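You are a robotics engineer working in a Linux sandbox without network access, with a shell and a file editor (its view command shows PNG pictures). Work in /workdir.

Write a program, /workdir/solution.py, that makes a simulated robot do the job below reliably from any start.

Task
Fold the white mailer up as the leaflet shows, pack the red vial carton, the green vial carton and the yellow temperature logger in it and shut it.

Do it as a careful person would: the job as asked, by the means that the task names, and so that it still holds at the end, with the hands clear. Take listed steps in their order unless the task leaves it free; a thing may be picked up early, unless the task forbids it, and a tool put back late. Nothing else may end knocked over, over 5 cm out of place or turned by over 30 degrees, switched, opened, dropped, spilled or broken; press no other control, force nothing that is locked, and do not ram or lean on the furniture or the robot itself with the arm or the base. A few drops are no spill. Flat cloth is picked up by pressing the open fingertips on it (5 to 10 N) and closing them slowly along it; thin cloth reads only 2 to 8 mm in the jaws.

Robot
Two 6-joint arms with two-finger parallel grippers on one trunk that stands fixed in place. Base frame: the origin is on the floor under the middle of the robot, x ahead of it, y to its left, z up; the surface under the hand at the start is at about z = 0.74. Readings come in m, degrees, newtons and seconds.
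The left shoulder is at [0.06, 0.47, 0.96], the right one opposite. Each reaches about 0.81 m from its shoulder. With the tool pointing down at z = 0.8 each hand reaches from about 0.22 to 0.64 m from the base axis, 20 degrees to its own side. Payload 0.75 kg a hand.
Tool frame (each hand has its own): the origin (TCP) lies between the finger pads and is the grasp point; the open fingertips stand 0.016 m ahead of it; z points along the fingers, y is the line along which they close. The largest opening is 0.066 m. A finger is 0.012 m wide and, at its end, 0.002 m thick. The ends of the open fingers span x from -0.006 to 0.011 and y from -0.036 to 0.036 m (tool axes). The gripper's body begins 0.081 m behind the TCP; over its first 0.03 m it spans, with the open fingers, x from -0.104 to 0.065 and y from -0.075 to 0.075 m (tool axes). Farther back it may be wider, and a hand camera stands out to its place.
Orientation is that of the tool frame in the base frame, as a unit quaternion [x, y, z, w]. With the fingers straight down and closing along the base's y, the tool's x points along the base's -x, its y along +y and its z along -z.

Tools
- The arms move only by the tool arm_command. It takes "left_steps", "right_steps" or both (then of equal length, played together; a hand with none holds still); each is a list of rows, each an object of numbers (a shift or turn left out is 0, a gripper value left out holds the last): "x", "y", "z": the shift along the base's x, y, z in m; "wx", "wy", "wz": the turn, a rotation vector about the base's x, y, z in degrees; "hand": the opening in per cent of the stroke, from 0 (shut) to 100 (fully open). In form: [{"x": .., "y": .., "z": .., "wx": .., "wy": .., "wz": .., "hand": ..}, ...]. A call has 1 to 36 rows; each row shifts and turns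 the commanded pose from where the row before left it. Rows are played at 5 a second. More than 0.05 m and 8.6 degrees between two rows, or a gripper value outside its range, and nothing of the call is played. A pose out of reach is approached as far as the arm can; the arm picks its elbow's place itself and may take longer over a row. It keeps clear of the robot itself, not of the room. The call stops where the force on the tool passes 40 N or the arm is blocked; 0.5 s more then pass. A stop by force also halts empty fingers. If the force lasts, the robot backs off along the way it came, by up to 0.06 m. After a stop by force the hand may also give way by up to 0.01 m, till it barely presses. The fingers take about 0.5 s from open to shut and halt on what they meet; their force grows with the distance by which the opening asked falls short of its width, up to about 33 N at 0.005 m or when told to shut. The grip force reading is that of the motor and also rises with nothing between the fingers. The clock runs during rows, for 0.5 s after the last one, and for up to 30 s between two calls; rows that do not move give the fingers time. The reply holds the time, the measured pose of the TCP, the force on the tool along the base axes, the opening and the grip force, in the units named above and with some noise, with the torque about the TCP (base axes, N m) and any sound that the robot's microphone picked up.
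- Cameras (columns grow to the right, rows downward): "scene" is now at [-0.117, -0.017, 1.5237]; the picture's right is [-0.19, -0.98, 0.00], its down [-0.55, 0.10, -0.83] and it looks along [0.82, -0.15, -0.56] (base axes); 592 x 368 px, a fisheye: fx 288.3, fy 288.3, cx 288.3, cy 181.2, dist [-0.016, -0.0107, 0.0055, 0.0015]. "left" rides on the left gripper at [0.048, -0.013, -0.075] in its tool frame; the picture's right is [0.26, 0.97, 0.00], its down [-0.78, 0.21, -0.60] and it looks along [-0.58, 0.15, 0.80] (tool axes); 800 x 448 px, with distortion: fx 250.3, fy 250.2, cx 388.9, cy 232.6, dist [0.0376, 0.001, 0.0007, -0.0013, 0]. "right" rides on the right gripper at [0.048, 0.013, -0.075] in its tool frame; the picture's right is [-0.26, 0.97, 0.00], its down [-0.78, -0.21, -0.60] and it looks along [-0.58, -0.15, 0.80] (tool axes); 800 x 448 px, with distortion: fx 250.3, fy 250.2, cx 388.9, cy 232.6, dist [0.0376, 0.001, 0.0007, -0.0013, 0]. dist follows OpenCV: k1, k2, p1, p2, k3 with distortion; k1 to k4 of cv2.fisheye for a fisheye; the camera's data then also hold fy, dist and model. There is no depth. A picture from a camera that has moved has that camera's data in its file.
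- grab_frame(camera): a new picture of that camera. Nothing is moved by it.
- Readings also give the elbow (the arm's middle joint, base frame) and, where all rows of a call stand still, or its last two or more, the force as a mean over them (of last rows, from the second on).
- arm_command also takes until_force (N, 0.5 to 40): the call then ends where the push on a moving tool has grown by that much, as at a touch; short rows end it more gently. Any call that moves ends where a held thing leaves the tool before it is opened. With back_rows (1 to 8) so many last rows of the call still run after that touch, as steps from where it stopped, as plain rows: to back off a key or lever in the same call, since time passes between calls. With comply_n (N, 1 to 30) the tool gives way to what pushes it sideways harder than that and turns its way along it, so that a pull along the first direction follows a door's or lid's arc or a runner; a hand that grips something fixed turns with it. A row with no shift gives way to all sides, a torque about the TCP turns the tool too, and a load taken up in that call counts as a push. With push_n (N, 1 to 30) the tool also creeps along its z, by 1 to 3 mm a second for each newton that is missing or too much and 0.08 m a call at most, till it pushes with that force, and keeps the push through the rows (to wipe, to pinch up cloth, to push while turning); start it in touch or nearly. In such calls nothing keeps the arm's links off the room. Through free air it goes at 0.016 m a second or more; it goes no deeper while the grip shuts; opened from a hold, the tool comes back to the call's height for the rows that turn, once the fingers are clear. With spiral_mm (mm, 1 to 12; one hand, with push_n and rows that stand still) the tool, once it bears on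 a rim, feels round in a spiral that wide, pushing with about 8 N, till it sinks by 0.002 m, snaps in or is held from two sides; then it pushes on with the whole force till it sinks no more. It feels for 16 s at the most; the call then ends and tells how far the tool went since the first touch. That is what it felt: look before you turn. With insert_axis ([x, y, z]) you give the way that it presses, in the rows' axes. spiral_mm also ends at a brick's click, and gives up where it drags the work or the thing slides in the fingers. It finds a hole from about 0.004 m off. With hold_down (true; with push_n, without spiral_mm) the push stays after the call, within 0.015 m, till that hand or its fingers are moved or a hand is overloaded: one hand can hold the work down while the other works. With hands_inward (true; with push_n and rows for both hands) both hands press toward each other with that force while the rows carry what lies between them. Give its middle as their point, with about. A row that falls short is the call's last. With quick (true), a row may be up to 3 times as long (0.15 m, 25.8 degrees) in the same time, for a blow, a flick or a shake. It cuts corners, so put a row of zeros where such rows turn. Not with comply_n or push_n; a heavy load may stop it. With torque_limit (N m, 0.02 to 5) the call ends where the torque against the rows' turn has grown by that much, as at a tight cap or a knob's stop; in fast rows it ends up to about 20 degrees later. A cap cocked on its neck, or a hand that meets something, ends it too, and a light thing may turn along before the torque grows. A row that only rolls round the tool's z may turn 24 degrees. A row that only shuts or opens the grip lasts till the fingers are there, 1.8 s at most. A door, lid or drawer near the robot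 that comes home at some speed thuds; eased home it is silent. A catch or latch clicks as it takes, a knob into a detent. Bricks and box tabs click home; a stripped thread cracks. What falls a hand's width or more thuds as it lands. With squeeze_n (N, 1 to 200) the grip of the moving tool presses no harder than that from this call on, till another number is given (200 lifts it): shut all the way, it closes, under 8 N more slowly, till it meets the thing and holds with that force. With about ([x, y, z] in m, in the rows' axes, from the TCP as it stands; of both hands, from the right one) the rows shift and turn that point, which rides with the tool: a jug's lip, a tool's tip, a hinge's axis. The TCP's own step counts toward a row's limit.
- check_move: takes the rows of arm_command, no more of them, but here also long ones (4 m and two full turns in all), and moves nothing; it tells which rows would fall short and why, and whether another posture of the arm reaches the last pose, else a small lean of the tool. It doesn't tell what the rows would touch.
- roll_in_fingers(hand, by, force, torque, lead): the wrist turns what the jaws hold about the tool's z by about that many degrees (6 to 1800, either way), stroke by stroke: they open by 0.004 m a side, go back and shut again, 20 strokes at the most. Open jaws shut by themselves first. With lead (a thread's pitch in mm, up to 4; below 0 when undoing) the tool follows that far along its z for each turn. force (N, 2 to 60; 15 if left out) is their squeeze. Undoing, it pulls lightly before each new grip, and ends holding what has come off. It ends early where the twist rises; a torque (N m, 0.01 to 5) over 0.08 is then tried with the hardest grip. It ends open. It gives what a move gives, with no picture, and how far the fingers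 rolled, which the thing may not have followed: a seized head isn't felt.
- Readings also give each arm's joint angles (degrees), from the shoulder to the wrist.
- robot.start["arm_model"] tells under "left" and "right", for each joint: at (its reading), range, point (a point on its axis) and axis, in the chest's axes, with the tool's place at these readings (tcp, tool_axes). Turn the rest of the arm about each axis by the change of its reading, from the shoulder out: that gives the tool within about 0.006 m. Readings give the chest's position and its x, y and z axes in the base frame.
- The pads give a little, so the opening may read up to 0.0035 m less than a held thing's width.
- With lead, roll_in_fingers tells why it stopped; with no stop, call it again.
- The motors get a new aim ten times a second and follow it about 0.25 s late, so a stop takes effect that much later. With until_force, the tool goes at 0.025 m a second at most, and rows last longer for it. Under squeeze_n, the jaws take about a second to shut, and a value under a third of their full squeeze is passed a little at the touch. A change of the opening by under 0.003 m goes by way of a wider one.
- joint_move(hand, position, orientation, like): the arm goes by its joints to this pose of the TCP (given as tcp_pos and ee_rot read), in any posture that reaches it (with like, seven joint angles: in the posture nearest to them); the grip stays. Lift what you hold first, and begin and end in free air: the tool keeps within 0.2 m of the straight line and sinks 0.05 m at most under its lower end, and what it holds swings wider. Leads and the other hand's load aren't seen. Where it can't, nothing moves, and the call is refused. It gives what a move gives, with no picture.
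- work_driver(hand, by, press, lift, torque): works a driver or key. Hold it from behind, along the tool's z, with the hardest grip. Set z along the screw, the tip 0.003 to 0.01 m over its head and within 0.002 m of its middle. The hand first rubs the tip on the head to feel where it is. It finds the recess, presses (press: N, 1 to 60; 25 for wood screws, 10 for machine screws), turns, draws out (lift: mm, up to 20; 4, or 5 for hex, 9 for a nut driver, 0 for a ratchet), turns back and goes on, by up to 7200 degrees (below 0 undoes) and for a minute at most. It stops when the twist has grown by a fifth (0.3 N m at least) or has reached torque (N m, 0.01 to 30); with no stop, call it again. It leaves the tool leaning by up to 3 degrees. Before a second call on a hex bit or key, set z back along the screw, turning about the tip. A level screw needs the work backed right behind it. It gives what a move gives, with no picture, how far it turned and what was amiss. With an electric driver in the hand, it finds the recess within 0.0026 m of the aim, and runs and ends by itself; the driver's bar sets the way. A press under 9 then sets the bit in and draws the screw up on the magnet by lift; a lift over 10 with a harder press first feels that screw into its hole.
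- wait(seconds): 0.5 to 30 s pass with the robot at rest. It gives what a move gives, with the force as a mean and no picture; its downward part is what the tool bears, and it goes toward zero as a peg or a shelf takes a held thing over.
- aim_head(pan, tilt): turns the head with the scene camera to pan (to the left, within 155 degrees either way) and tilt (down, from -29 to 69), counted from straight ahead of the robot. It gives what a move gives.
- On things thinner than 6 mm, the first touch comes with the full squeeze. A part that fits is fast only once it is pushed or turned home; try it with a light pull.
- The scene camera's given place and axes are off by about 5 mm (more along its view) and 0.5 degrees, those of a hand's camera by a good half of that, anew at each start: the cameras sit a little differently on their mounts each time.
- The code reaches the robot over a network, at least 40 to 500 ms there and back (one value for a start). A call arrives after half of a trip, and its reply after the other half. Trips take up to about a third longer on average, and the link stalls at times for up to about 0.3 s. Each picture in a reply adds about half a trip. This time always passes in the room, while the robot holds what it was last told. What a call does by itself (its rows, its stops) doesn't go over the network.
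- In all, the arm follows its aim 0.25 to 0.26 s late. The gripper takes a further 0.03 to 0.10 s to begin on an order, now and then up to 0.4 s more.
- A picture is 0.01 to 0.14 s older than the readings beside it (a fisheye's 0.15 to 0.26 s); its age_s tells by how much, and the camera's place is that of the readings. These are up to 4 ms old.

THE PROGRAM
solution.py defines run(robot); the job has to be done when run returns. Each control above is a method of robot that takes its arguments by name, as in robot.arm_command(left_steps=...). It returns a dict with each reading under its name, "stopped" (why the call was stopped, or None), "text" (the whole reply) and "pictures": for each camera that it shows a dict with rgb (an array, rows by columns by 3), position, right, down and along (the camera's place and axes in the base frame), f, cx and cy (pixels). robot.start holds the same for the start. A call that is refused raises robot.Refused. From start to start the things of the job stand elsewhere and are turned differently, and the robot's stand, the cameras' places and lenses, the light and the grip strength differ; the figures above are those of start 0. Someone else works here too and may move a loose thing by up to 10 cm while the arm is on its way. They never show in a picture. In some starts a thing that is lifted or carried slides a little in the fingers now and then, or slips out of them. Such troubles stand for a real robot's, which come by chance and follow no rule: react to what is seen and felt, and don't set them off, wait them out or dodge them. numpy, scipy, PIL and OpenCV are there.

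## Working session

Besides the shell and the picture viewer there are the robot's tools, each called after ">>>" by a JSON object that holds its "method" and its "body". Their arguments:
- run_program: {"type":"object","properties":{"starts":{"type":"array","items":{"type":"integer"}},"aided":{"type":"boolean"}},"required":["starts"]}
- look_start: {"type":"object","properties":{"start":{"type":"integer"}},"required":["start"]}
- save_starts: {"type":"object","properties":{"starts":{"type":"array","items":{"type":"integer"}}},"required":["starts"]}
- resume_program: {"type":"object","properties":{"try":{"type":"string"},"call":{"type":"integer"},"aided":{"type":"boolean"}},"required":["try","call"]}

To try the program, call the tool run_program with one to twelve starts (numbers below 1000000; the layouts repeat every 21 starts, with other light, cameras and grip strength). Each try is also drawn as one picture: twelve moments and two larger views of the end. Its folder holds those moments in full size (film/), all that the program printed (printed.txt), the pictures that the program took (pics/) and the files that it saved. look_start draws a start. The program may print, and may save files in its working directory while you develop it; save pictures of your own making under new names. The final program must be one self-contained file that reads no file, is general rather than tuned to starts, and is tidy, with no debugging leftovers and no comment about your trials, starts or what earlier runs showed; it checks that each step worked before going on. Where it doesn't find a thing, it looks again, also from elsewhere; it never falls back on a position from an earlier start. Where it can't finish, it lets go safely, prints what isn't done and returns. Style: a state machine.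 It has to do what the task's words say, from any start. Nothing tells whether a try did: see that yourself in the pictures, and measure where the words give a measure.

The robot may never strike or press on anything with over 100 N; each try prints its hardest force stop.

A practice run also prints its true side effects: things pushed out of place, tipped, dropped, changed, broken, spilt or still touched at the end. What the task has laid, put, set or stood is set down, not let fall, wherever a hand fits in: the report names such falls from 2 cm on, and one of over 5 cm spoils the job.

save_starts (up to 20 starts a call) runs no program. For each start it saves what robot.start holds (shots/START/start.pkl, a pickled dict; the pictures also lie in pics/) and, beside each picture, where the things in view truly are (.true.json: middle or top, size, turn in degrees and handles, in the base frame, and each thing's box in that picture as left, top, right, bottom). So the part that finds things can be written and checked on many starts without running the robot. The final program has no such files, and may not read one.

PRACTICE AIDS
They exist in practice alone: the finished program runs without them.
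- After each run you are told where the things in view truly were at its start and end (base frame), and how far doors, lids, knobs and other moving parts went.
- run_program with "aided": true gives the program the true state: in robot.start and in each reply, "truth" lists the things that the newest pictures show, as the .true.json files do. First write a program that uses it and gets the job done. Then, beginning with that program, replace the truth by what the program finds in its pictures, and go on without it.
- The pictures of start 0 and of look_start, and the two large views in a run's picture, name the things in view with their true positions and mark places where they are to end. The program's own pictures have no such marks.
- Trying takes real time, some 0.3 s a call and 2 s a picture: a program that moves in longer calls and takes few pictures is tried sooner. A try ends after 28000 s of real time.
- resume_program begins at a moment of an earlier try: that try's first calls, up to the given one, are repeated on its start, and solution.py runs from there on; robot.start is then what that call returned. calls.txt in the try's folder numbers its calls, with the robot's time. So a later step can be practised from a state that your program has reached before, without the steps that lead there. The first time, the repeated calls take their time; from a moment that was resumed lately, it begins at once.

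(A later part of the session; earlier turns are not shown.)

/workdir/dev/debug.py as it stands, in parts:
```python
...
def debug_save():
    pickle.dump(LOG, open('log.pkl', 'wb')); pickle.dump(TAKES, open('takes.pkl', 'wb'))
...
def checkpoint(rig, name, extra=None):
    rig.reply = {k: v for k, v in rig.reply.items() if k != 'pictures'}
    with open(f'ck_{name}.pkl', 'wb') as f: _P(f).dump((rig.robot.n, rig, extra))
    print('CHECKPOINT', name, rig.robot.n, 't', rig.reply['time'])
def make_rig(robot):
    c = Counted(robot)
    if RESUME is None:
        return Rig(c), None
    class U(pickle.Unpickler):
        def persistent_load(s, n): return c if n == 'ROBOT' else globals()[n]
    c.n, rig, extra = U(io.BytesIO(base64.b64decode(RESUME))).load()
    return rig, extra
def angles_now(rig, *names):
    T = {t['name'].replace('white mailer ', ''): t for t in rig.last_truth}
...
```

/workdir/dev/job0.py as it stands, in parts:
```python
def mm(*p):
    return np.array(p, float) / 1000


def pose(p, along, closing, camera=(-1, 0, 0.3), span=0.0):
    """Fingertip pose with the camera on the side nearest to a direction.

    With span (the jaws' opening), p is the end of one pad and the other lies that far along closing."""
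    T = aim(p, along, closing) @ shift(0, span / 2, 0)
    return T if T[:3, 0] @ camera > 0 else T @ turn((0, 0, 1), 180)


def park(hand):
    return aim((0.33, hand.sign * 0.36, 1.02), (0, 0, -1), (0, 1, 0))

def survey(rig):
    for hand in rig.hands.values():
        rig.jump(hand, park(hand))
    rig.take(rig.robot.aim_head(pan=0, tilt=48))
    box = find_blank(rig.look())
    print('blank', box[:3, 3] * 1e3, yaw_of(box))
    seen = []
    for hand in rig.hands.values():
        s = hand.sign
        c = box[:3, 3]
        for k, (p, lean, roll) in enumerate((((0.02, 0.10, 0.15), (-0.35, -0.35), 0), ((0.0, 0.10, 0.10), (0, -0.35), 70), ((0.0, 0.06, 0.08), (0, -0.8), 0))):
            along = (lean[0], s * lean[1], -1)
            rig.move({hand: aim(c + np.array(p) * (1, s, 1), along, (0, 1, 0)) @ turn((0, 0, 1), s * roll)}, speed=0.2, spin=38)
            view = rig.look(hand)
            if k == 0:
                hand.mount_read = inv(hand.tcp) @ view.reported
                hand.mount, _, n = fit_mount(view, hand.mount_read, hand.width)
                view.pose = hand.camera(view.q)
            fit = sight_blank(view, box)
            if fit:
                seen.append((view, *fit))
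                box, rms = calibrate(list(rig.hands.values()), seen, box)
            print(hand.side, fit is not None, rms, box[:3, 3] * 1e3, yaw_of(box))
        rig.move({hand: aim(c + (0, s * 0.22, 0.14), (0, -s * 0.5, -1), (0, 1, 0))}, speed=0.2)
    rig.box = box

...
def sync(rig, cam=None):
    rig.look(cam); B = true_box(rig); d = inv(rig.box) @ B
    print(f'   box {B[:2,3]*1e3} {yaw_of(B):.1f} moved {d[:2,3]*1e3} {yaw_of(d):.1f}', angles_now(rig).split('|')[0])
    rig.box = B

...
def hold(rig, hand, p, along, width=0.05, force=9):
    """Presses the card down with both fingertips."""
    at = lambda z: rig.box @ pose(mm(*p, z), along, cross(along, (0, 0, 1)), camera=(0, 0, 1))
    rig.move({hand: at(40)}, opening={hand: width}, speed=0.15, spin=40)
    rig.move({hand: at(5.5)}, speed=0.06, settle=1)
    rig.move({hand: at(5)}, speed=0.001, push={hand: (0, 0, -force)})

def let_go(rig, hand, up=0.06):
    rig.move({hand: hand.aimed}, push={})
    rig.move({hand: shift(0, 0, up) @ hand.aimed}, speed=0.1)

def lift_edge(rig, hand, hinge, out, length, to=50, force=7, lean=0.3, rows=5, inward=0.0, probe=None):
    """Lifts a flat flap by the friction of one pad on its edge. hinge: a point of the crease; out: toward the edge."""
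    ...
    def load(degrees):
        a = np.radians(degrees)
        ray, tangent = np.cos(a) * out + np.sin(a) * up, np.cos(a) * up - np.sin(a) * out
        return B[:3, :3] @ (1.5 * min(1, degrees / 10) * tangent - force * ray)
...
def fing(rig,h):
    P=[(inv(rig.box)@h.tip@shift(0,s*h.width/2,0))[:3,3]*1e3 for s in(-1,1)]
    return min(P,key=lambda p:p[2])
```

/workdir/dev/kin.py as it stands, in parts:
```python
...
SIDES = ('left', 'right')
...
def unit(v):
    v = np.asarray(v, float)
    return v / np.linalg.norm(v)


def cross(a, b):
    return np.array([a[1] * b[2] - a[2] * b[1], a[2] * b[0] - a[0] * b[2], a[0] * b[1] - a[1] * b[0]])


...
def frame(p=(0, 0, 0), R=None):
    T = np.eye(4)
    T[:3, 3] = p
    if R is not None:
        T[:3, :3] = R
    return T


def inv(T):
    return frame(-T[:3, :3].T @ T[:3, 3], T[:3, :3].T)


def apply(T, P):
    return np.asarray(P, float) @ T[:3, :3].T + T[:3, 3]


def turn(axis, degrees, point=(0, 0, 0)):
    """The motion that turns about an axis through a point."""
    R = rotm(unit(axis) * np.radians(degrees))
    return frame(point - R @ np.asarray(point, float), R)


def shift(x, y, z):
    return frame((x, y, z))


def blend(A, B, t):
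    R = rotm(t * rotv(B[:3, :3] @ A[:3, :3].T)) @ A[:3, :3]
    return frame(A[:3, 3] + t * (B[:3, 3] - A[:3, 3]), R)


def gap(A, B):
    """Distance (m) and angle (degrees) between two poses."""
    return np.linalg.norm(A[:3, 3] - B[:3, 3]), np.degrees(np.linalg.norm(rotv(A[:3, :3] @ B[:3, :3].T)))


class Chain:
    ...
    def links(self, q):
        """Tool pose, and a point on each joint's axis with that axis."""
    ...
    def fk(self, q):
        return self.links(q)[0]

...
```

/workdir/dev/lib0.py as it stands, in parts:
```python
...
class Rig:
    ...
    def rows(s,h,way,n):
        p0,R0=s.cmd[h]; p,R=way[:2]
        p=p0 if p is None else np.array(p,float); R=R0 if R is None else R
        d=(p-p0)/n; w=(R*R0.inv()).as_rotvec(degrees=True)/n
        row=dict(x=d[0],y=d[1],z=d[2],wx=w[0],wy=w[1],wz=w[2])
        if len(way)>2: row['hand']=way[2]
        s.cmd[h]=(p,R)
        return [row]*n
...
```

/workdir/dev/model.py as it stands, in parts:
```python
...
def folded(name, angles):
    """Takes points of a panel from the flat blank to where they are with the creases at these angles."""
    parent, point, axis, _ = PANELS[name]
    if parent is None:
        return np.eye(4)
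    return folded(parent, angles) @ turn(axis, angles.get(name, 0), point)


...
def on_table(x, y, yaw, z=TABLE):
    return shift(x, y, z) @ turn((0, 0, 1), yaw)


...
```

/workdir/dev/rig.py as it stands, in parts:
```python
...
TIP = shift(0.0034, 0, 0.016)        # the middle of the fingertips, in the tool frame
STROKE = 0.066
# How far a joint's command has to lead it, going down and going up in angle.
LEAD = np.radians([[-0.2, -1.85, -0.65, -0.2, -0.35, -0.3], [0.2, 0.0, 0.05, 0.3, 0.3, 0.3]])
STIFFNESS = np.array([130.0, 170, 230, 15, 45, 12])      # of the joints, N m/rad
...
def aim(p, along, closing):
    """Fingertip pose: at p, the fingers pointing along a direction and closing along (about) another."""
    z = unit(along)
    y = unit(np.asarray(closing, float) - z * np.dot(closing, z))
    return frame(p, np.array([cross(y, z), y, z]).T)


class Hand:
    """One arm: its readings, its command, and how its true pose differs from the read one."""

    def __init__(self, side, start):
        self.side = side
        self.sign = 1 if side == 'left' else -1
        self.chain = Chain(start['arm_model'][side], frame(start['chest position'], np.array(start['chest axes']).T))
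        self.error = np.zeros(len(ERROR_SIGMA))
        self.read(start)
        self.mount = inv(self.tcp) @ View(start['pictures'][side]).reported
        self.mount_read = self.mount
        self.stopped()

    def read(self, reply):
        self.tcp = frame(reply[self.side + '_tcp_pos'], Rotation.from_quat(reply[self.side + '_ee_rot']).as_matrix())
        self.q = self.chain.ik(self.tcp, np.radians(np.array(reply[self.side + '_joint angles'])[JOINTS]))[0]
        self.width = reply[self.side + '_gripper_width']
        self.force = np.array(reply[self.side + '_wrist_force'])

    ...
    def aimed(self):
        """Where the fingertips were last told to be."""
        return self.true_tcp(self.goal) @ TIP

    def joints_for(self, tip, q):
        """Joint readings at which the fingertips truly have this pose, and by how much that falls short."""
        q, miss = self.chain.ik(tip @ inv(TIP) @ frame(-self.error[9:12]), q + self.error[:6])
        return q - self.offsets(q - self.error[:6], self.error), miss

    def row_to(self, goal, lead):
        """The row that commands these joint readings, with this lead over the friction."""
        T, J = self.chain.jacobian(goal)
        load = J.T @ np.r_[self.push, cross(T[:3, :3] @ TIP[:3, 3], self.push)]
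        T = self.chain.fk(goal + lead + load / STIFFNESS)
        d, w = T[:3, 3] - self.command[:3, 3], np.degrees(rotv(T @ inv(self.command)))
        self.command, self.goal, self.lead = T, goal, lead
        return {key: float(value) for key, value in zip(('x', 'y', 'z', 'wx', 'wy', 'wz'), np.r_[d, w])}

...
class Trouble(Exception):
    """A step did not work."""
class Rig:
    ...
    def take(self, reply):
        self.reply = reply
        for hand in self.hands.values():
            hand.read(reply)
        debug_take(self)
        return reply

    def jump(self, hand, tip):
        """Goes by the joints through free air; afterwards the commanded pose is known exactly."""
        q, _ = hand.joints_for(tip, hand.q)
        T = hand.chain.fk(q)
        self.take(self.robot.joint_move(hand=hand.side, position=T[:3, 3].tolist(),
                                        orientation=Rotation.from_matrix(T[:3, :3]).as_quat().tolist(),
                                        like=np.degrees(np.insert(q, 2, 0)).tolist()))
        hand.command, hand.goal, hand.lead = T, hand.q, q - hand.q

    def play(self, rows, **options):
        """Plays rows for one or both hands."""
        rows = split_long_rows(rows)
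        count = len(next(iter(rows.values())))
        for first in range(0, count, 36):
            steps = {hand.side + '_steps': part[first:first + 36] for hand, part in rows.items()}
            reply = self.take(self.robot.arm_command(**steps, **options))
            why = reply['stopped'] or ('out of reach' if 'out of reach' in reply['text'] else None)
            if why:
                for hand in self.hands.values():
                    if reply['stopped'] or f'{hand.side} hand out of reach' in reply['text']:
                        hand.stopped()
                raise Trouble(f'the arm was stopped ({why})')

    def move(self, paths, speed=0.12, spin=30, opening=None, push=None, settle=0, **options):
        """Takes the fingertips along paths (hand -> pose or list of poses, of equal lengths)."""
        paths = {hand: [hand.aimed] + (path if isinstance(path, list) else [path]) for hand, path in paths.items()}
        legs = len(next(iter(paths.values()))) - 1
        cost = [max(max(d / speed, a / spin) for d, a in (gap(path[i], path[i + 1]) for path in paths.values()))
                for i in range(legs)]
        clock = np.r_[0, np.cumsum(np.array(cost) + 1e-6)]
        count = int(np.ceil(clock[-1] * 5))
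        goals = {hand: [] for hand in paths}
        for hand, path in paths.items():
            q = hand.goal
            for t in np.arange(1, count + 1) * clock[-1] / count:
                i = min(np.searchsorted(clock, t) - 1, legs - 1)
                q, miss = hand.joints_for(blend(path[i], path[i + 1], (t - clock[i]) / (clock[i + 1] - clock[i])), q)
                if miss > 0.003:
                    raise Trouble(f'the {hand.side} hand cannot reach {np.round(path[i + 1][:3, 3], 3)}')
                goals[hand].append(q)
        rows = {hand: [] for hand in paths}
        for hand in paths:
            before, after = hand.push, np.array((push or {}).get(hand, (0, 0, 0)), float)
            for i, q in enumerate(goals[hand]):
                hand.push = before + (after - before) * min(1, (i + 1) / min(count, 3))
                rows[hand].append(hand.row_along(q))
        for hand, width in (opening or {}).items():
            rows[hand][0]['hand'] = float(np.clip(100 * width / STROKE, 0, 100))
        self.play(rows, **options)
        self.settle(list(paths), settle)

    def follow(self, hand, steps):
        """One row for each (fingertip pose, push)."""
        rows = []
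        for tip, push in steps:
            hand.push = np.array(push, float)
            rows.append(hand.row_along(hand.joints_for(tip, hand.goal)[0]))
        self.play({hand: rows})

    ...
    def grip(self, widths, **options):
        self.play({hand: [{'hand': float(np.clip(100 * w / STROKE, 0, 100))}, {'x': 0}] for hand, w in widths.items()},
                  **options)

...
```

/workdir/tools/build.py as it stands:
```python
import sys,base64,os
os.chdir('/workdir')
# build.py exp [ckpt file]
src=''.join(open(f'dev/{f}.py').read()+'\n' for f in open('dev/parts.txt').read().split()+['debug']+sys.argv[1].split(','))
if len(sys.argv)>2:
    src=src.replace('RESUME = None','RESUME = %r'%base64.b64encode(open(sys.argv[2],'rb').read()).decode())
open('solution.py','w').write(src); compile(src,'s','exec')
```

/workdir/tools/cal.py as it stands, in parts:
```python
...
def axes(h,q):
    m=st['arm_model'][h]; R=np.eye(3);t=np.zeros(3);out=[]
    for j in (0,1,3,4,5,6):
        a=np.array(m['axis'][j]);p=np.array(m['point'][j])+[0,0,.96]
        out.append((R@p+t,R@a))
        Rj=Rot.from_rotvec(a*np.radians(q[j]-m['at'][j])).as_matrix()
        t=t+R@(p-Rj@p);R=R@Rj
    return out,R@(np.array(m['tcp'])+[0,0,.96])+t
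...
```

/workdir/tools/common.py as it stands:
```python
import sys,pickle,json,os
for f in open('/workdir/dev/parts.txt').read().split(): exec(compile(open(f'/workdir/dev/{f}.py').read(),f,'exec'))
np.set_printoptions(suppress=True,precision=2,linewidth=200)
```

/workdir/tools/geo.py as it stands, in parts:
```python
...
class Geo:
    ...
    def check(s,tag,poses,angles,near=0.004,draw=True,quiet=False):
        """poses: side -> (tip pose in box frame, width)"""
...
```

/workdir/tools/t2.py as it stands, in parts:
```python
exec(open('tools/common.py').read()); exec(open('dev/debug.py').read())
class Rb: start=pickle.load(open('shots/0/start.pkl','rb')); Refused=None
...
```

```bash
cd /workdir && python3 - <<'E'
import json,glob
S={}
for f in glob.glob('shots/*/pics/*.true.json'):
    for t in json.load(open(f))['things']:
        S.setdefault(t['name'],t)
for n,t in S.items(): print(n,{k:v for k,v in t.items() if k not in('name','box','centre','pivot','axis')})
E
cat > dev/e4.py <<'E'
def run(robot):
  try:
    rig,_=make_rig(robot); L,R=rig.left,rig.right
    hold(rig,L,(80,35),(0.0,-0.6,-0.82),force=10)
    lift_edge(rig,R,mm(84,-90,0.6),(0,-1,0),0.049,to=45,force=6,rows=5,inward=0.003,probe=lambda:sync(rig,R)); sync(rig,R)
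    let_go(rig,L,0.03); hold(rig,L,(0,35),(0.35,-0.45,-0.82)); sync(rig,R)
    checkpoint(rig,'ear')
    B=rig.box
    def fork(p,roll,d=(0,.8,-.6)): return B@aim(p,d,(0,1,1))@turn((0,0,1),-roll)@shift(0,.033,0)
    rig.move({R:[fork(mm(86,-155,15),0),fork(mm(86,-148,4),0)]},speed=0.06,settle=1)
    rig.move({R:[fork(mm(86,-128,4),0),fork(mm(90,-105,9),0),fork(mm(96,-92,13),0)]},speed=0.03); sync(rig,R); print(fing(rig,R))
    st=lambda th: fork(apply(folded('back',{'back':th}),mm(103,-74,-2)),np.interp(th,(30,100),(0,50)))
    rig.move({R:st(22)},speed=0.03); sync(rig,R)
    a=22
    for th in (50,80,115,140,160,175,130,80):
        rig.move({R:[st(t) for t in np.linspace(a,th,5)[1:]]},speed=0.04); a=th; print(th,fing(rig,R),R.force); sync(rig,R)
        if th==115:
            checkpoint(rig,'up'); rig.move({L:L.aimed}); rig.move({L:shift(-0.03,0.17,0.1)@L.aimed}); sync(rig,L)
    rig.move({R:R.aimed@shift(0,0,-0.1)}); sync(rig); sync(rig,R)
    checkpoint(rig,'back')
  finally: debug_save()
E
python3 tools/build.py job0,e4 runs/022_start0/ck_drag.pkl
```

```text
white mailer {'size': [0.186, 0.108, 0.003], 'yaw': -75.0, 'tilt': 0, 'foot_top_z': [0.74, 0.743]}
red vial carton {'size': [0.064, 0.032, 0.032], 'yaw': -66.0, 'tilt': 0, 'foot_top_z': [0.74, 0.772]}
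white mailer inside {'top': [0.266, 0.039, 0.743], 'size': [0.142, 0.081], 'yaw': -75.0}
green vial carton {'size': [0.064, 0.032, 0.032], 'yaw': -53.0, 'tilt': 0, 'foot_top_z': [0.74, 0.772]}
yellow temperature logger {'size': [0.06, 0.036, 0.018], 'yaw': -96.0, 'tilt': 0, 'foot_top_z': [0.74, 0.758]}
white mailer left lid wing {'handles': [[0.404, 0.207, 0.741]], 'moves': 'turns', 'now': 0.0, 'shut_open': [90.0, 0.0]}
white mailer right outer wall {'moves': 'turns', 'now': -0.0, 'shut_open': [90.0, 0.0]}
white mailer left back ear {'handles': [[0.306, 0.186, 0.741]], 'moves': 'turns', 'now': 0.0, 'shut_open': [90.0, 0.0]}
white mailer right wall top {'moves': 'turns', 'now': 0.0, 'shut_open': [90.0, 0.0]}
white mailer right front ear {'handles': [[0.217, -0.11, 0.741]], 'moves': 'turns', 'now': -0.0, 'shut_open': [90.0, 0.0]}
white mailer right inner wall {'handles': [[0.316, -0.172, 0.741]], 'moves': 'turns', 'now': 0.0, 'shut_open': [90.0, 0.0]}
white mailer right back ear {'handles': [[0.373, -0.07, 0.741]], 'moves': 'turns', 'now': 0.0, 'shut_open': [90.0, 0.0]}
white mailer left inner wall {'handles': [[0.207, 0.248, 0.741]], 'moves': 'turns', 'now': 0.0, 'shut_open': [90.0, 0.0]}
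white mailer left wall top {'moves': 'turns', 'now': 0.0, 'shut_open': [90.0, 0.0]}
white mailer left outer wall {'moves': 'turns', 'now': -0.0, 'shut_open': [90.0, 0.0]}
white mailer front wall {'moves': 'turns', 'now': 0.0, 'shut_open': [90.0, 0.0]}
white mailer back wall {'moves': 'turns', 'now': -0.0, 'shut_open': [90.0, 0.0]}
white mailer right lid wing {'handles': [[0.53, -0.046, 0.741]], 'moves': 'turns', 'now': 0.0, 'shut_open': [90.0, 0.0]}
white mailer lid {'moves': 'turns', 'now': -0.0, 'shut_open': [90.0, 0.0]}
white mailer left front ear {'handles': [[0.307, 0.127, 0.741]], 'moves': 'turns', 'now': -0.0, 'shut_open': [90.0, 0.0]}
white mailer tuck flap {'handles': [[0.521, -0.162, 0.741]], 'moves': 'turns', 'now': -0.0, 'shut_open': [90.0, 0.0]}
```

>>> {"method": "resume_program", "body": {"try": "022_start0", "call": 27, "aided": true}}

```text
start 0: the program ran to its end; ended at 86 s after 48 calls; force stops 0; side effects: none; picture: runs/024_start0/film.png
truly, at the start (base frame, m): white mailer middle [0.323, -0.028, 0.741], turned -106.0 degrees; red vial carton middle [0.319, 0.277, 0.756], turned -115.0 degrees; white mailer inside top [0.327, -0.029, 0.743], turned -106.0 degrees; green vial carton middle [0.436, 0.258, 0.756], turned -93.0 degrees; yellow temperature logger middle [0.35, -0.436, 0.749], turned -130.0 degrees; white mailer left wall top middle [0.367, 0.126, 0.741], turned to 0.0 degrees (shut 90.0, open 0.0); white mailer left outer wall middle [0.358, 0.092, 0.741], turned to -0.0 degrees (shut 90.0, open 0.0); white mailer left front ear middle [0.274, 0.105, 0.741], turned to -0.0 degrees (shut 90.0, open 0.0); white mailer left inner wall middle [0.377, 0.159, 0.741], turned to 0.0 degrees (shut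 90.0, open 0.0); white mailer right back ear middle [0.372, -0.16, 0.741], turned to 0.0 degrees (shut 90.0, open 0.0); white mailer right outer wall middle [0.288, -0.148, 0.741], turned to -0.0 degrees (shut 90.0, open 0.0); white mailer right wall top middle [0.278, -0.181, 0.741], turned to 0.0 degrees (shut 90.0, open 0.0); white mailer left back ear middle [0.435, 0.058, 0.741], turned to 0.0 degrees (shut 90.0, open 0.0); white mailer right inner wall middle [0.269, -0.214, 0.741], turned to 0.0 degrees (shut 90.0, open 0.0); white mailer back wall middle [0.405, -0.051, 0.741], turned to -0.0 degrees (shut 90.0, open 0.0); white mailer front wall middle [0.241, -0.004, 0.741], turned to 0.0 degrees (shut 90.0, open 0.0)
truly, at the end (base frame, m): white mailer middle [0.353, -0.026, 0.742], turned -98.0 degrees; red vial carton middle [0.319, 0.277, 0.756], turned -115.0 degrees; white mailer inside top [0.357, -0.026, 0.743], turned -98.0 degrees; green vial carton middle [0.436, 0.258, 0.756], turned -93.0 degrees; yellow temperature logger middle [0.35, -0.436, 0.749], turned -130.0 degrees; white mailer left inner wall middle [0.38, 0.166, 0.741], turned to -0.0 degrees (shut 90.0, open 0.0); white mailer right back ear middle [0.421, -0.139, 0.762], turned to 57.3 degrees (shut 90.0, open 0.0); white mailer left wall top middle [0.376, 0.133, 0.741], turned to 0.0 degrees (shut 90.0, open 0.0); white mailer right wall top middle [0.33, -0.184, 0.742], turned to -0.0 degrees (shut 90.0, open 0.0); white mailer right outer wall middle [0.335, -0.149, 0.742], turned to 0.0 degrees (shut 90.0, open 0.0); white mailer left front ear middle [0.286, 0.099, 0.742], turned to 0.4 degrees (shut 90.0, open 0.0); white mailer right inner wall middle [0.325, -0.218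, 0.742], turned to -0.0 degrees (shut 90.0, open 0.0); white mailer left outer wall middle [0.371, 0.098, 0.742], turned to -0.0 degrees (shut 90.0, open 0.0); white mailer right front ear middle [0.253, -0.126, 0.742], turned to 0.0 degrees (shut 90.0, open 0.0); white mailer right lid wing middle [0.506, -0.154, 0.742], turned to 0.0 degrees (shut 90.0, open 0.0); white mailer left back ear middle [0.452, 0.075, 0.742], turned to 0.0 degrees (shut 90.0, open 0.0)
truly, parts that move: white mailer left wall top turns from 90 (shut) to 0 (open) degrees: 0 at the start, 0 to 0 on the way, 0 at the end; white mailer left outer wall turns from 90 (shut) to 0 (open) degrees: -0 at the start, -0 to 0.3 on the way, -0 at the end; white mailer left front ear turns from 90 (shut) to 0 (open) degrees: -0 at the start, -0 to 0.4 on the way, 0.4 at the end; white mailer left inner wall turns from 90 (shut) to 0 (open) degrees: 0 at the start, 0 to 0 on the way, -0 at the end; white mailer right back ear turns from 90 (shut) to 0 (open) degrees: 0 at the start, 0 to 108 on the way, 57.3 at the end; white mailer right outer wall turns from 90 (shut) to 0 (open) degrees: -0 at the start, -0 to 0.2 on the way, 0 at the end; white mailer right wall top turns from 90 (shut) to 0 (open) degrees: 0 at the start, 0 to 0 on the way, -0 at the end; white mailer left back ear turns from 90 (shut) to 0 (open) degrees: 0 at the start, 0 to 0 on the way, 0 at the end
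   load [  84.7 -140.1   -1. ] [ -8.5 -19.1  10.8] [array([-0.6,  2.9, 16.8])] top [  86.5 -130.2   25.8] [ -6.5 -20.4   2.4] [array([ 0.6,  3.3, 17. ])]
   box [347.7 -29.8] -12.5 moved [1.7 5.2] 0.5 right back ear=34 
   box [347.7 -29.8] -12.5 moved [0. 0.] -0.0 right back ear=14 
   box [348.1 -31.9] -12.4 moved [ 0.8 -2. ] 0.1 right back ear=14 
CHECKPOINT ear 47 t 59.2
   box [349.8 -31.6] -11.4 moved [1.6 0.7] 1.0 right back ear=39 back wall=1 
[  92.2 -102.4    4.6]
   box [356.7 -29.2] -7.5 moved [6.3 3.7] 3.9 right back ear=42 back wall=2 lid=-3 
50 [ 75.6 -88.6  29.8] [ 9.3  2.1 -7.2]
   box [355.1 -29.6] -8.3 moved [-1.5 -0.6] -0.8 right back ear=108 back wall=2 lid=-2 
80 [ 56.3 -84.1  45.4] [ 8.2  3.3 -8. ]
   box [355.1 -29.6] -8.3 moved [0. 0.] 0.0 right back ear=106 back wall=1 
115 [ 25.6 -80.5  44.2] [ 7.9  5.2 -8.6]
   box [355.1 -29.7] -8.3 moved [ 0.  -0.1] -0.0 right back ear=58 back wall=1 
CHECKPOINT up 59 t 72.3
   box [352.9 -25.8] -8.2 moved [-2.8  3.6] 0.1 right back ear=57 back wall=1 
140 [ 10.3 -81.7  34.7] [2.2 1.6 4.5]
   box [352.9 -25.8] -8.2 moved [-0. -0.] 0.0 right back ear=57 back wall=1 
160 [  0.7 -81.1  21.2] [3.3 1.1 5. ]
   box [352.9 -25.8] -8.2 moved [0. 0.] 0.0 right back ear=57 back wall=1 
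175 [ -3.4 -81.7   8. ] [-2.9 -5.5  6.3]
   box [352.9 -25.8] -8.2 moved [0. 0.] 0.0 right back ear=57 back wall=1 
130 [ 16.1 -83.6  37.8] [-1.3 -0.6 -8.4]
   box [352.9 -25.8] -8.2 moved [-0. -0.] -0.0 right back ear=57 back wall=1 
80 [ 56.8 -86.1  46.6] [-6.9 -4.3  5.9]
   box [352.9 -25.7] -8.2 moved [0.  0.1] -0.0 right back ear=57 back wall=1 
   box [352.9 -25.7] -8.2 moved [-0.1 -0. ] -0.0 right back ear=57 
   box [352.9 -25.7] -8.2 moved [0. 0.] 0.0 right back ear=57 
CHECKPOINT back 75 t 85.9
```

```bash
cd /workdir
cat > tools/t5.py <<'E'
exec(open('/workdir/tools/common.py').read()); exec(open('/workdir/tools/geo.py').read())
def grip(th,ph,al,flip):
    a=np.radians(al); F=folded('right back ear',{'back':th,'right back ear':ph})
    return F@aim(mm(80,-103,1.5),(-np.sin(a),np.cos(a),0),(0,0,flip))
for al in (30,45):
  for flip in (1,-1):
    g=Geo(on_table(0.35,-0.04,-10)); print(al,flip)
    for th,ph in ((0,60),(30,50),(60,35),(90,15),(120,0),(135,0)):
        g.check(f'{th}',{'right':(grip(th,ph,al,flip),.003)},{'back':th,'right back ear':ph})
E
python3 tools/t5.py
```

```text
30 1
0 R q[25 49 82 44 68  3] [right back ear:f+0 -24]
30 R q[ 30  34 108  59  35 -30] [right back ear:f+0 -24]
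60 R q[  33   30  126  126   29 -119] [right back ear:f+0 -24]
90 R q[  32   35  132  142   50 -171] bodyz 20 [right back ear:f+0 -24]
120 R q[  33   38  134  147   58 -175] MISS 120 bodyz -2 TABLE -2 [right back ear:f+0 -24] [right inner:cam -14]
135 R q[  38   43  136  160   68 -175] MISS 188 bodyz -13 TABLE -13 [right back ear:f+0 -24] [right inner:cam -25]
30 -1
0 R q[  26   48   84   44   67 -175] MISS 8 [right back ear:f+0 -24]
30 R q[  30   33  110   60   34 -175] MISS 124 [right back ear:f+0 -24]
60 R q[  39   25  120   87   10 -175] MISS 282 [right back ear:f+0 -24]
90 R q[  32   36  132  -38  -51 -172] bodyz -13 TABLE -13 [right back ear:f+0 -24] [right inner:dummy 4]
120 R q[  32   40  134  -34  -59 -175] MISS 121 bodyz -23 TABLE -23 [right back ear:f+0 -24] [right inner:rail -21]
135 R q[  37   44  136  -21  -69 -175] MISS 189 bodyz -26 TABLE -26 [right back ear:f+0 -24] [right outer:f-2 4] [right top:f-2 3] [right inner:rail -28]
45 1
0 R q[24 61 63 44 88  7] bodyz -1 TABLE -1 [right back ear:f-0 -24]
30 R q[ 28  40  94  44  55 -17] [right back ear:f-0 -24]
60 R q[ 32  30 116  71  27 -66] [right back ear:f-0 -24]
90 R q[  35   28  128  128   26 -153] [right back ear:f-0 -24] [right wing:dummy 3]
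120 R q[  41   31  134  164   37 -175] MISS 136 [right back ear:f-0 -24] [right wing:dummy 3]
135 R q[  48   34  137  175   46 -175] MISS 194 bodyz 6 deck 185 [right back ear:f-0 -24] [right wing:dummy 3]
45 -1
0 R q[ 24  60  66  44  88 175] MISS 39 bodyz 12 [right back ear:f+0 -24]
30 R q[ 28  39  96  45  54 163] [right back ear:f+0 -24] [right wing:cam 3]
60 R q[ 32  29 117  74  27 111] [right back ear:f+0 -24] [right wing:cam -6]
90 R q[ 35  29 128 129  27  25] [right back ear:f+0 -24] [right wing:cam -11]
120 R q[ 41  31 135 164  39 -34] bodyz 11 [right back ear:f+0 -24] [right wing:cam -12]
135 R q[ 47  37 138 175  55 -55] MISS 33 bodyz -5 TABLE -5 deck 188 [right back ear:f+0 -24] [right inner:rail -11] [right wing:cam -12]
```

```bash
cd /workdir && cat > tools/t5.py <<'E'
exec(open('/workdir/tools/common.py').read()); exec(open('/workdir/tools/geo.py').read())
def grip(th,d,flip,r=14,s=36):
    W=folded('back',{'back':th}); w=W[:3,0]; d=unit(d); n=unit(cross(w,d)); e=cross(w,n)
    ph=np.degrees(np.arctan2(e@W[:3,2],-e[1]))
    return aim(apply(W,mm(54+s,-90,1.5))+e*r/1000,d,n*flip),ph
import itertools
for D in ([(0,.72,-.69),(.15,.7,-.69),(.45,.65,-.62)],[(0,.72,-.69),(.25,.65,-.72),(.55,.5,-.67)]):
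  for flip in (1,-1):
    g=Geo(on_table(0.35,-0.04,-10)); print(D,flip)
    for th in (0,30,60,90,120):
        d=[np.interp(th,(0,60,120),c) for c in zip(*D)]; T,ph=grip(th,d,flip)
        g.check(f'{th} {ph:.0f}',{'right':(T,.003)},{'back':th,'right back ear':ph})
E
python3 tools/t5.py | sed 's/\[right back ear:f[^]]*\]//'
```

```text
[(0, 0.72, -0.69), (0.15, 0.7, -0.69), (0.45, 0.65, -0.62)] 1
0 44 R q[ 26  37 114  93  36 -48] 
30 42 R q[ 28  32 119 102  32 -75] 
60 34 R q[  32   28  125  116   28 -110] 
90 24 R q[  39   27  132  153   28 -167] 
120 7 R q[  47   27  135  175   33 -175] MISS 137  [right wing:f-3 -6]
[(0, 0.72, -0.69), (0.15, 0.7, -0.69), (0.45, 0.65, -0.62)] -1
0 44 R q[ 26  37 115 -85 -36 -49] 
30 42 R q[ 29  32 120 -76 -32 -78] 
60 34 R q[  32   29  126  -61  -29 -113] 
90 24 R q[  39   27  133  -26  -30 -168]  [right wing:cam 0]
120 7 R q[  46   29  136    1  -37 -175] MISS 154 bodyz 19  [right wing:cam -8]
[(0, 0.72, -0.69), (0.25, 0.65, -0.72), (0.55, 0.5, -0.67)] 1
0 44 R q[ 26  37 114  93  36 -48] 
30 44 R q[ 30  31 120 107  28 -78] 
60 42 R q[  36   27  126  132   21 -119] 
90 35 R q[  45   25  131  175   21 -175] MISS 10 
120 16 R q[  54   24  132  175   17 -175] MISS 121 deck 187 [tuck:dummy -11]  [right wing:f-3 -18]
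[(0, 0.72, -0.69), (0.25, 0.65, -0.72), (0.55, 0.5, -0.67)] -1
0 44 R q[ 26  37 115 -85 -36 -49] 
30 44 R q[ 31  31 122 -70 -28 -80] 
60 42 R q[  37   27  127  -44  -22 -122] 
90 35 R q[  46   26  132    1  -23 -175] MISS 19  [right wing:cam 0]
120 16 R q[  53   28  134   28  -31 -175] MISS 195 deck 186  [right wing:cam -13]
```

```bash
cd /workdir && python3 - <<'E'
s=open('dev/rig.py').read()
old=s[s.index("    def jump(self, hand, tip):"):s.index("    def play(self, rows")]
new='''    def jump(self, hand, q):
        """Goes by the joints through free air; afterwards the commanded pose is known exactly."""
        T = hand.chain.fk(q)
        self.take(self.robot.joint_move(hand=hand.side, position=T[:3, 3].tolist(),
                                        orientation=Rotation.from_matrix(T[:3, :3]).as_quat().tolist(),
                                        like=np.degrees(np.insert(q, 2, 0)).tolist()))
        hand.command, hand.goal, hand.lead, hand.push = T, hand.q, q - hand.q, np.zeros(3)

    def travel(self, hand, route, opening=None):
        """Goes through free air to the start of a route, in the posture that suits all of it."""
        q = hand.posture_for(route)
        if opening is not None and abs(opening - hand.width) > 0.002:
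            self.grip({hand: opening})
        tips = np.array([hand.chain.fk(hand.q + t * (q - hand.q))[:3, 3] for t in np.linspace(0, 1, 12)])
        line = np.linspace(tips[0], tips[-1], 12)
        if (hand.sign * (line - tips)[:, 1]).max() > 0.03 or (line - tips)[:, 2].max() > 0.03:
            for wrist in (hand.q[3:], q[3:]):
                self.jump(hand, np.r_[PARKED, wrist])
        self.jump(hand, q)

'''
s=s.replace(old,new)
s=s.replace('''    def row_to(self, goal, lead):''','''    def trace(self, route, q):
        """Joint readings along a route from a first guess, or None where it cannot be followed."""
        out = [self.joints_for(route[0], q)[0]]
        for a, b in zip(route[:1] + route, route):
            d, angle = gap(a, b)
            for t in np.linspace(0, 1, int(max(d / 0.025, angle / 8)) + 2)[1:]:
                q, miss = self.joints_for(blend(a, b, t), out[-1])
                if miss > 0.002:
                    return None
                out.append(q)
        return np.array(out)

    def posture_for(self, route):
        """The joint readings at the start of a route from which it is followed best."""
        best, least = None, np.inf
        for wrist in ((0, 70, 90), (0, 70, -90), (0, -50, 90), (0, -50, -90), (100, 50, 0), (-100, 50, 0),
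                      (100, -50, 0), (-100, -50, 0), np.degrees(self.q[3:])):
            q, miss = self.joints_for(route[0], np.radians(np.r_[30, 30, 100, wrist]))
            path = self.trace(route, q) if miss < 0.002 else None
            if path is not None:
                room = np.minimum(path - self.chain.limits[:, 0], self.chain.limits[:, 1] - path).min()
                cost = 10 * max(0, 0.3 - room) + 0.3 * np.abs(path[0] - self.q).sum() + 0.2 * np.abs(path[:, 3]).max()
                if cost < least:
                    best, least = path[0], cost
        if best is None:
            raise Trouble(f'the {self.side} hand cannot reach its work')
        return best

    def row_to(self, goal, lead):''')
s=s.replace("STROKE = 0.066\n","STROKE = 0.066\nPARKED = np.radians([15, 0, 95])      # the first three joints of an arm that is out of the way\n")
s=s.replace('''        for hand, width in (opening or {}).items():
            rows[hand][0]['hand'] = float(np.clip(100 * width / STROKE, 0, 100))
''','''        for hand, width in (opening or {}).items():
            told = before = hand.opening
            for i, row in enumerate(rows[hand]):
                now = before + (width - before) * (i + 1) / count
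                if i + 1 == count or min(abs(now - told), abs(width - now)) > 0.0035:
                    row['hand'], told = percent(now), now
            hand.opening = width
''')
s=s.replace('''        self.play({hand: [{'hand': float(np.clip(100 * w / STROKE, 0, 100))}, {'x': 0}] for hand, w in widths.items()},
                  **options)''','''        for hand, width in widths.items():
            hand.opening = width
        self.play({hand: [{'hand': percent(width)}, {'x': 0}] for hand, width in widths.items()}, **options)''')
s=s.replace('''class Hand:''','''def percent(width):
    return float(np.clip(100 * width / STROKE, 0, 100))


class Hand:''')
s=s.replace("        self.mount_read = self.mount\n","        self.mount_read = self.mount\n        self.opening = self.width\n")
open('dev/rig.py','w').write(s)
s=open('dev/job0.py').read()
s=s.replace("rig.jump(hand, park(hand))","rig.jump(hand, hand.joints_for(park(hand), hand.q)[0])")
open('dev/job0.py','w').write(s)
s=open('dev/debug.py').read()
s=s.replace("    return rig, extra\n","    for h in rig.hands.values(): h.__dict__.setdefault('opening', h.width)\n    return rig, extra\n")
open('dev/debug.py','w').write(s)
E
python3 - <<'E'
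exec(open('/workdir/tools/common.py').read())
st=pickle.load(open('/workdir/shots/0/start.pkl','rb'))
for s in SIDES:
    h=Hand(s,st); print(np.degrees(h.q), h.chain.axes[0], np.degrees(h.chain.limits).tolist())
    for q in ([15,0,95,0,80,0],[15,0,95,0,0,0],[15,0,95,0,-50,0],[15,0,95,90,50,0],[15,0,95,-90,50,0],[5,-10,100,0,0,0],[5,-10,100,0,80,0]):
        T,p,_=h.chain.links(np.radians(q)); print(q,T[:3,3],T[:3,2],p[2],p[4])
E
```

```text
[51.69 16.02 80.44 -0.04 84.23 51.54] [ 0.  0. -1.] [[-175.0, 175.0], [-104.0, 70.0], [2.0, 178.0], [-175.0, 175.0], [-105.00000000000001, 126.0], [-175.0, 175.0]]
[15, 0, 95, 0, 80, 0] [0.42 0.37 1.03] [ 0.09 -0.02 -1.  ] [0.12 0.45 1.26] [0.41 0.38 1.23]
[15, 0, 95, 0, 0, 0] [0.6  0.33 1.22] [ 0.96 -0.26 -0.09] [0.12 0.45 1.26] [0.41 0.38 1.23]
[15, 0, 95, 0, -50, 0] [0.54 0.34 1.38] [ 0.68 -0.18  0.71] [0.12 0.45 1.26] [0.41 0.38 1.23]
[15, 0, 95, 90, 50, 0] [0.49 0.2  1.22] [ 0.42 -0.91 -0.06] [0.12 0.45 1.26] [0.41 0.38 1.23]
[15, 0, 95, -90, 50, 0] [0.57 0.49 1.22] [ 0.82  0.57 -0.06] [0.12 0.45 1.26] [0.41 0.38 1.23]
[5, -10, 100, 0, 0, 0] [0.56 0.43 1.27] [ 1.   -0.09  0.  ] [0.07 0.47 1.27] [0.37 0.44 1.27]
[5, -10, 100, 0, 80, 0] [0.4  0.44 1.07] [ 0.17 -0.02 -0.98] [0.07 0.47 1.27] [0.37 0.44 1.27]
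[51.65 15.67 77.6   0.04 87.49 51.5 ] [0. 0. 1.] [[-175.0, 175.0], [-104.0, 70.0], [2.0, 178.0], [-175.0, 175.0], [-105.00000000000001, 126.0], [-175.0, 175.0]]
[15, 0, 95, 0, 80, 0] [ 0.42 -0.37  1.04] [ 0.09  0.02 -1.  ] [ 0.12 -0.45  1.26] [ 0.41 -0.38  1.23]
[15, 0, 95, 0, 0, 0] [ 0.6  -0.33  1.22] [ 0.96  0.26 -0.09] [ 0.12 -0.45  1.26] [ 0.41 -0.38  1.23]
[15, 0, 95, 0, -50, 0] [ 0.54 -0.34  1.38] [0.68 0.18 0.71] [ 0.12 -0.45  1.26] [ 0.41 -0.38  1.23]
[15, 0, 95, 90, 50, 0] [ 0.49 -0.2   1.22] [ 0.42  0.91 -0.06] [ 0.12 -0.45  1.26] [ 0.41 -0.38  1.23]
[15, 0, 95, -90, 50, 0] [ 0.57 -0.49  1.22] [ 0.82 -0.57 -0.06] [ 0.12 -0.45  1.26] [ 0.41 -0.38  1.23]
[5, -10, 100, 0, 0, 0] [ 0.56 -0.43  1.27] [1.   0.09 0.  ] [ 0.07 -0.47  1.27] [ 0.37 -0.44  1.27]
[5, -10, 100, 0, 80, 0] [ 0.4  -0.44  1.07] [ 0.17  0.02 -0.98] [ 0.07 -0.47  1.27] [ 0.37 -0.44  1.27]
```

```bash
cd /workdir && cat > dev/job.py <<'E'


# ---------------------------------------------------------------- handling the card

UP = np.array([0, 0, 1.0])


def hold(rig, hand, p, along, width=0.05, force=10):
    """Presses the card down with both fingertips."""
    at = lambda z: rig.box @ pose(mm(*p, z), along, cross(along, UP), camera=UP)
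    off = at(40) @ shift(0, 0, -0.07)
    rig.travel(hand, [off, at(40), at(5)], width)
    rig.move({hand: [at(40), at(5.5)]}, speed=0.08, settle=1)
    rig.move({hand: at(5)}, speed=0.001, push={hand: (0, 0, -force)})


def let_go(rig, hand, away):
    rig.move({hand: hand.aimed})
    lifted = shift(0, 0, 0.008) @ hand.aimed
    rig.move({hand: [lifted, frame(rig.box[:3, :3] @ away) @ lifted]}, speed=0.1)


def pop(rig, hand, hinge, out, length, lean=0.3, force=6, top=42):
    """Lifts a flat flap by the friction of one pad on its edge. hinge: a point of the crease; out: toward the edge."""
    box, out = rig.box, np.array(out, float)

    def at(degrees, r):
        a = np.radians(degrees)
        return box @ pose(hinge + r * (np.cos(a) * out + np.sin(a) * UP), -lean * out - UP, UP - out, span=STROKE)

    def load(degrees):
        a = np.radians(degrees)
        ray, tangent = np.cos(a) * out + np.sin(a) * UP, np.cos(a) * UP - np.sin(a) * out
        return box[:3, :3] @ (1.5 * min(1, degrees / 10) * tangent - force * ray)

    above, end = shift(0, 0, 0.09) @ at(0, length + 0.02), at(top + 10, length - 0.01)
    rig.travel(hand, [above, at(0, length), end], STROKE)
    rig.move({hand: shift(0, 0, 0.012) @ at(0, length + 0.008)})
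    rig.move({hand: at(0, length + 0.006)}, speed=0.04, settle=2)
    down = -1.5 * UP
    rig.follow(hand, [(at(0, length + 0.002), down), (at(0, length - 0.002), down),
                      (at(0, length - 0.002), load(0) / 2 + down), (at(0, length - 0.002), load(0))])
    steps = [(at(t * top, length - 0.002 - t * 0.003), load(t * top)) for t in np.arange(1, 6) / 5]
    rig.follow(hand, steps + [(end, load(top) / 2), (end, (0, 0, 0))])
    print('top', fing(rig, hand), hand.force)
    rig.move({hand: [at(25, length + 0.015), above]}, speed=0.07)


def lift_back_wall(rig, hand, helper):
    """Pinches the raised back ear and stands the back wall up by it."""
    s, box = hand.sign, rig.box

    def at(degrees, r=0.016):
        wall = folded('back', {'back': degrees})
        along = unit([np.interp(degrees, (0, 60, 120), (0, 0.1, 0.35)), -s * 0.72, -0.69])
        normal = unit(cross(wall[:3, 0], along))
        return box @ aim(apply(wall, mm(86, 90 * s, 1.5)) + r * cross(wall[:3, 0], normal), along, normal * FLIP)

    def under(v, z, width):
        return box @ frame(mm(86, s * v, z) + width / 2 * unit((0, -s * 0.69, 0.72))) @ frame(R=(inv(box) @ at(0))[:3, :3])

    arc = [at(a) for a in range(0, 101, 10)]
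    entry = [under(190, 80, STROKE), under(158, 12, STROKE), under(152, 4, STROKE)]
    rig.travel(hand, entry + arc + [arc[-1] @ shift(0, 0, -0.1)], STROKE)
    rig.move({hand: entry[1:]}, speed=0.08, settle=1)
    rig.move({hand: under(128, 4, STROKE)}, speed=0.04)
    rig.move({hand: under(111, 4, 0.028)}, speed=0.015, opening={hand: 0.028})
    rig.move({hand: arc[0]}, speed=0.008, opening={hand: 0.006})
    rig.grip({hand: 0}); print('width', hand.width, rig.reply[hand.side + '_grasp_force']); sync(rig, hand)
    let_go(rig, helper, mm(-40, -s * 60, 60))
    hold(rig, helper, (0, -s * 35), (0.3, s * 0.6, -0.75))
    for part in (arc[1:4], arc[4:8], arc[8:]):
        rig.move({hand: part}, speed=0.04, spin=25); print(fing(rig, hand), hand.force, helper.force); sync(rig, helper)
FLIP = -1
E
cat > dev/e4.py <<'E'
def run(robot):
  try:
    rig,_=make_rig(robot); L,R=rig.left,rig.right
    hold(rig,R,(80,-35),(0.0,0.6,-0.82))
    pop(rig,L,mm(84,90,0.6),(0,1,0),0.049); sync(rig,L)
    checkpoint(rig,'ear')
    lift_back_wall(rig,L,R)
    checkpoint(rig,'up')
    let_go(rig,R,mm(-20,-170,60)); sync(rig,R); sync(rig)
  finally: debug_save()
E
cat > tools/t5.py <<'E'
exec(open('/workdir/tools/common.py').read()); exec(open('/workdir/tools/geo.py').read())
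for FLIP in (1,-1):
  g=Geo(on_table(0.35,-0.04,-10)); s=1
  def at(degrees, r=0.016):
        wall = folded('back', {'back': degrees})
        along = unit([np.interp(degrees, (0, 60, 120), (0, 0.1, 0.35)), -s * 0.72, -0.69])
        normal = unit(cross(wall[:3, 0], along)); e=cross(wall[:3, 0], normal)*-1
        return aim(apply(wall, mm(86, 90 * s, 1.5)) + r * e, along, normal * FLIP), np.degrees(np.arctan2(e@wall[:3,2],e[1]*s))
  g.q['left']=g.h['left'].posture_for([g.B@at(a)[0] for a in range(0,101,10)])
  for th in (0,50,80,100):
    T,ph=at(th); print(T[:3,0],end=' '); g.check(f'{th} {ph:.0f}',{'left':(T,.003),'right':(aim(mm(0,-35,4),(.3,.6,-.75),(-1,.5,0))@turn((0,0,1),180),.05)},{'back':th,'left back ear':ph})
E
python3 tools/t5.py | sed 's/\[left back ear:f[^]]*\]//'
```

```text
[-1.  0. -0.] 0 -136 L q[ 35  57  74  63  47 -20] bodyz 1 TABLE -12 [back:f-0 -11]  R q[ 55  34 122 175  18  -2] MISS 28 bodyz 11 [floor:f+0 -36]
[-0.78  0.39 -0.5 ] 50 -145 L q[ 37  50  82  67  41 -61] [back:f-0 -14]  [left wing:f+2 2] R q[ 55  34 122 175  18  -2] MISS 28 bodyz 11 [floor:f+0 -36]
[-0.38  0.59 -0.72] 80 -157 L q[ 39  44  92  78  33 -98] [back:f-0 -18] [lid:f-1 4]  [left wing:f+3 -14] R q[ 55  34 122 175  18  -2] MISS 28 bodyz 11 [floor:f+0 -36]
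[-0.01  0.69 -0.72] 100 -169 L q[  42   41   99   92   27 -133] [back:f-0 -20] [lid:f-1 1] [tuck:dummy -4]  [left wing:f+3 -22] R q[ 55  34 122 175  18  -2] MISS 28 bodyz 11 [floor:f+0 -36] [right wing:rail -4]
[1. 0. 0.] 0 -136 L q[ 35  56  76  65  46 159] bodyz 1 TABLE -12 [back:f+0 -11]  [left inner:rail -2] R q[ 55  34 122 175  18  -2] MISS 28 bodyz 11 [floor:f+0 -36]
[ 0.78 -0.39  0.5 ] 50 -145 L q[ 37  49  83  69  41 117] [back:f+0 -14]  [left wing:cam -3] R q[ 55  34 122 175  18  -2] MISS 28 bodyz 11 [floor:f+0 -36]
[ 0.38 -0.59  0.72] 80 -157 L q[39 44 93 79 33 79] [back:f+0 -17]  [left wing:cam -20] R q[ 55  34 122 175  18  -2] MISS 28 bodyz 11 [floor:f+0 -36]
[ 0.01 -0.69  0.72] 100 -169 L q[41 41 99 93 28 45] [back:f+0 -20]  [left wing:cam -24] R q[ 55  34 122 175  18  -2] MISS 28 bodyz 11 [floor:f+0 -36] [right wing:rail -4]
```

```bash
cd /workdir && sed -i 's/^FLIP = -1/FLIP = 1/' dev/job.py && sed -i 's/e=cross(wall\[:3, 0\], normal)\*-1/e=cross(wall[:3, 0], normal)/; s/for FLIP in (1,-1)/for FLIP in (1,)/' tools/t5.py && sed -i "s/'right':(aim(mm(0,-35,4),(.3,.6,-.75),(-1,.5,0))@turn((0,0,1),180),.05)/'right':(HP,.05)/; s/^  for th in/  HP=aim(mm(-10,-40,4),(.3,.6,-.75),(-1,.5,0)); print(HP[:3,0]); g.q['right']=g.h['right'].posture_for([g.B@HP])\n  for th in/" tools/t5.py && python3 tools/t5.py | sed 's/\[left back ear:f[^]]*\]//'
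```

```text
[-0.33 -0.67 -0.67]
[-1.  0. -0.] 0 44 L q[ 33  52  78  62  49 -21]  R q[ 56  33 123   5 -17  -3] [floor:f-0 -42]
[-0.78  0.39 -0.5 ] 50 35 L q[ 35  45  89  69  42 -65]  R q[ 56  33 123   5 -17  -3] [floor:f-0 -42]
[-0.38  0.59 -0.72] 80 23 L q[  37   40   99   81   34 -105]  R q[ 56  33 123   5 -17  -3] [floor:f-0 -42]
[-0.01  0.69 -0.72] 100 11 L q[  39   38  104   95   29 -139]  R q[ 56  33 123   5 -17  -3] [floor:f-0 -42] [right wing:rail -21]
```

```bash
cd /workdir && sed -i "s/HP=aim(mm(-10,-40,4),(.3,.6,-.75),(-1,.5,0))/HP=aim(mm(-25,-25,4),(.45,.5,-.75),(1,-.9,0))/" tools/t5.py && python3 tools/t5.py | sed 's/\[left back ear:f[^]]*\]//' && sed -i 's/hold(rig, helper, (0, -s \* 35), (0.3, s \* 0.6, -0.75))/hold(rig, helper, (-25, -s * 25), (0.45, s * 0.5, -0.75))/' dev/job.py && python3 tools/build.py job0,job,e4 runs/022_start0/ck_drag.pkl
```

```text
[0.5  0.55 0.67]
[-1.  0. -0.] 0 44 L q[ 33  52  78  62  49 -21]  R q[ 66  35 119  56 -22 147] bodyz 11 deck 153 ARMDECK [floor:f+0 -48] [front:f-0 1]
[-0.78  0.39 -0.5 ] 50 35 L q[ 35  45  89  69  42 -65]  R q[ 66  35 119  56 -22 147] bodyz 11 deck 153 ARMDECK [floor:f+0 -48] [front:f-0 1]
[-0.38  0.59 -0.72] 80 23 L q[  37   40   99   81   34 -105]  R q[ 66  35 119  56 -22 147] bodyz 11 deck 153 ARMDECK [floor:f+0 -48] [front:f-0 1]
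[-0.01  0.69 -0.72] 100 11 L q[  39   38  104   95   29 -139]  R q[ 66  35 119  56 -22 147] bodyz 11 deck 153 ARMDECK [floor:f+0 -48] [front:f-0 1]
```

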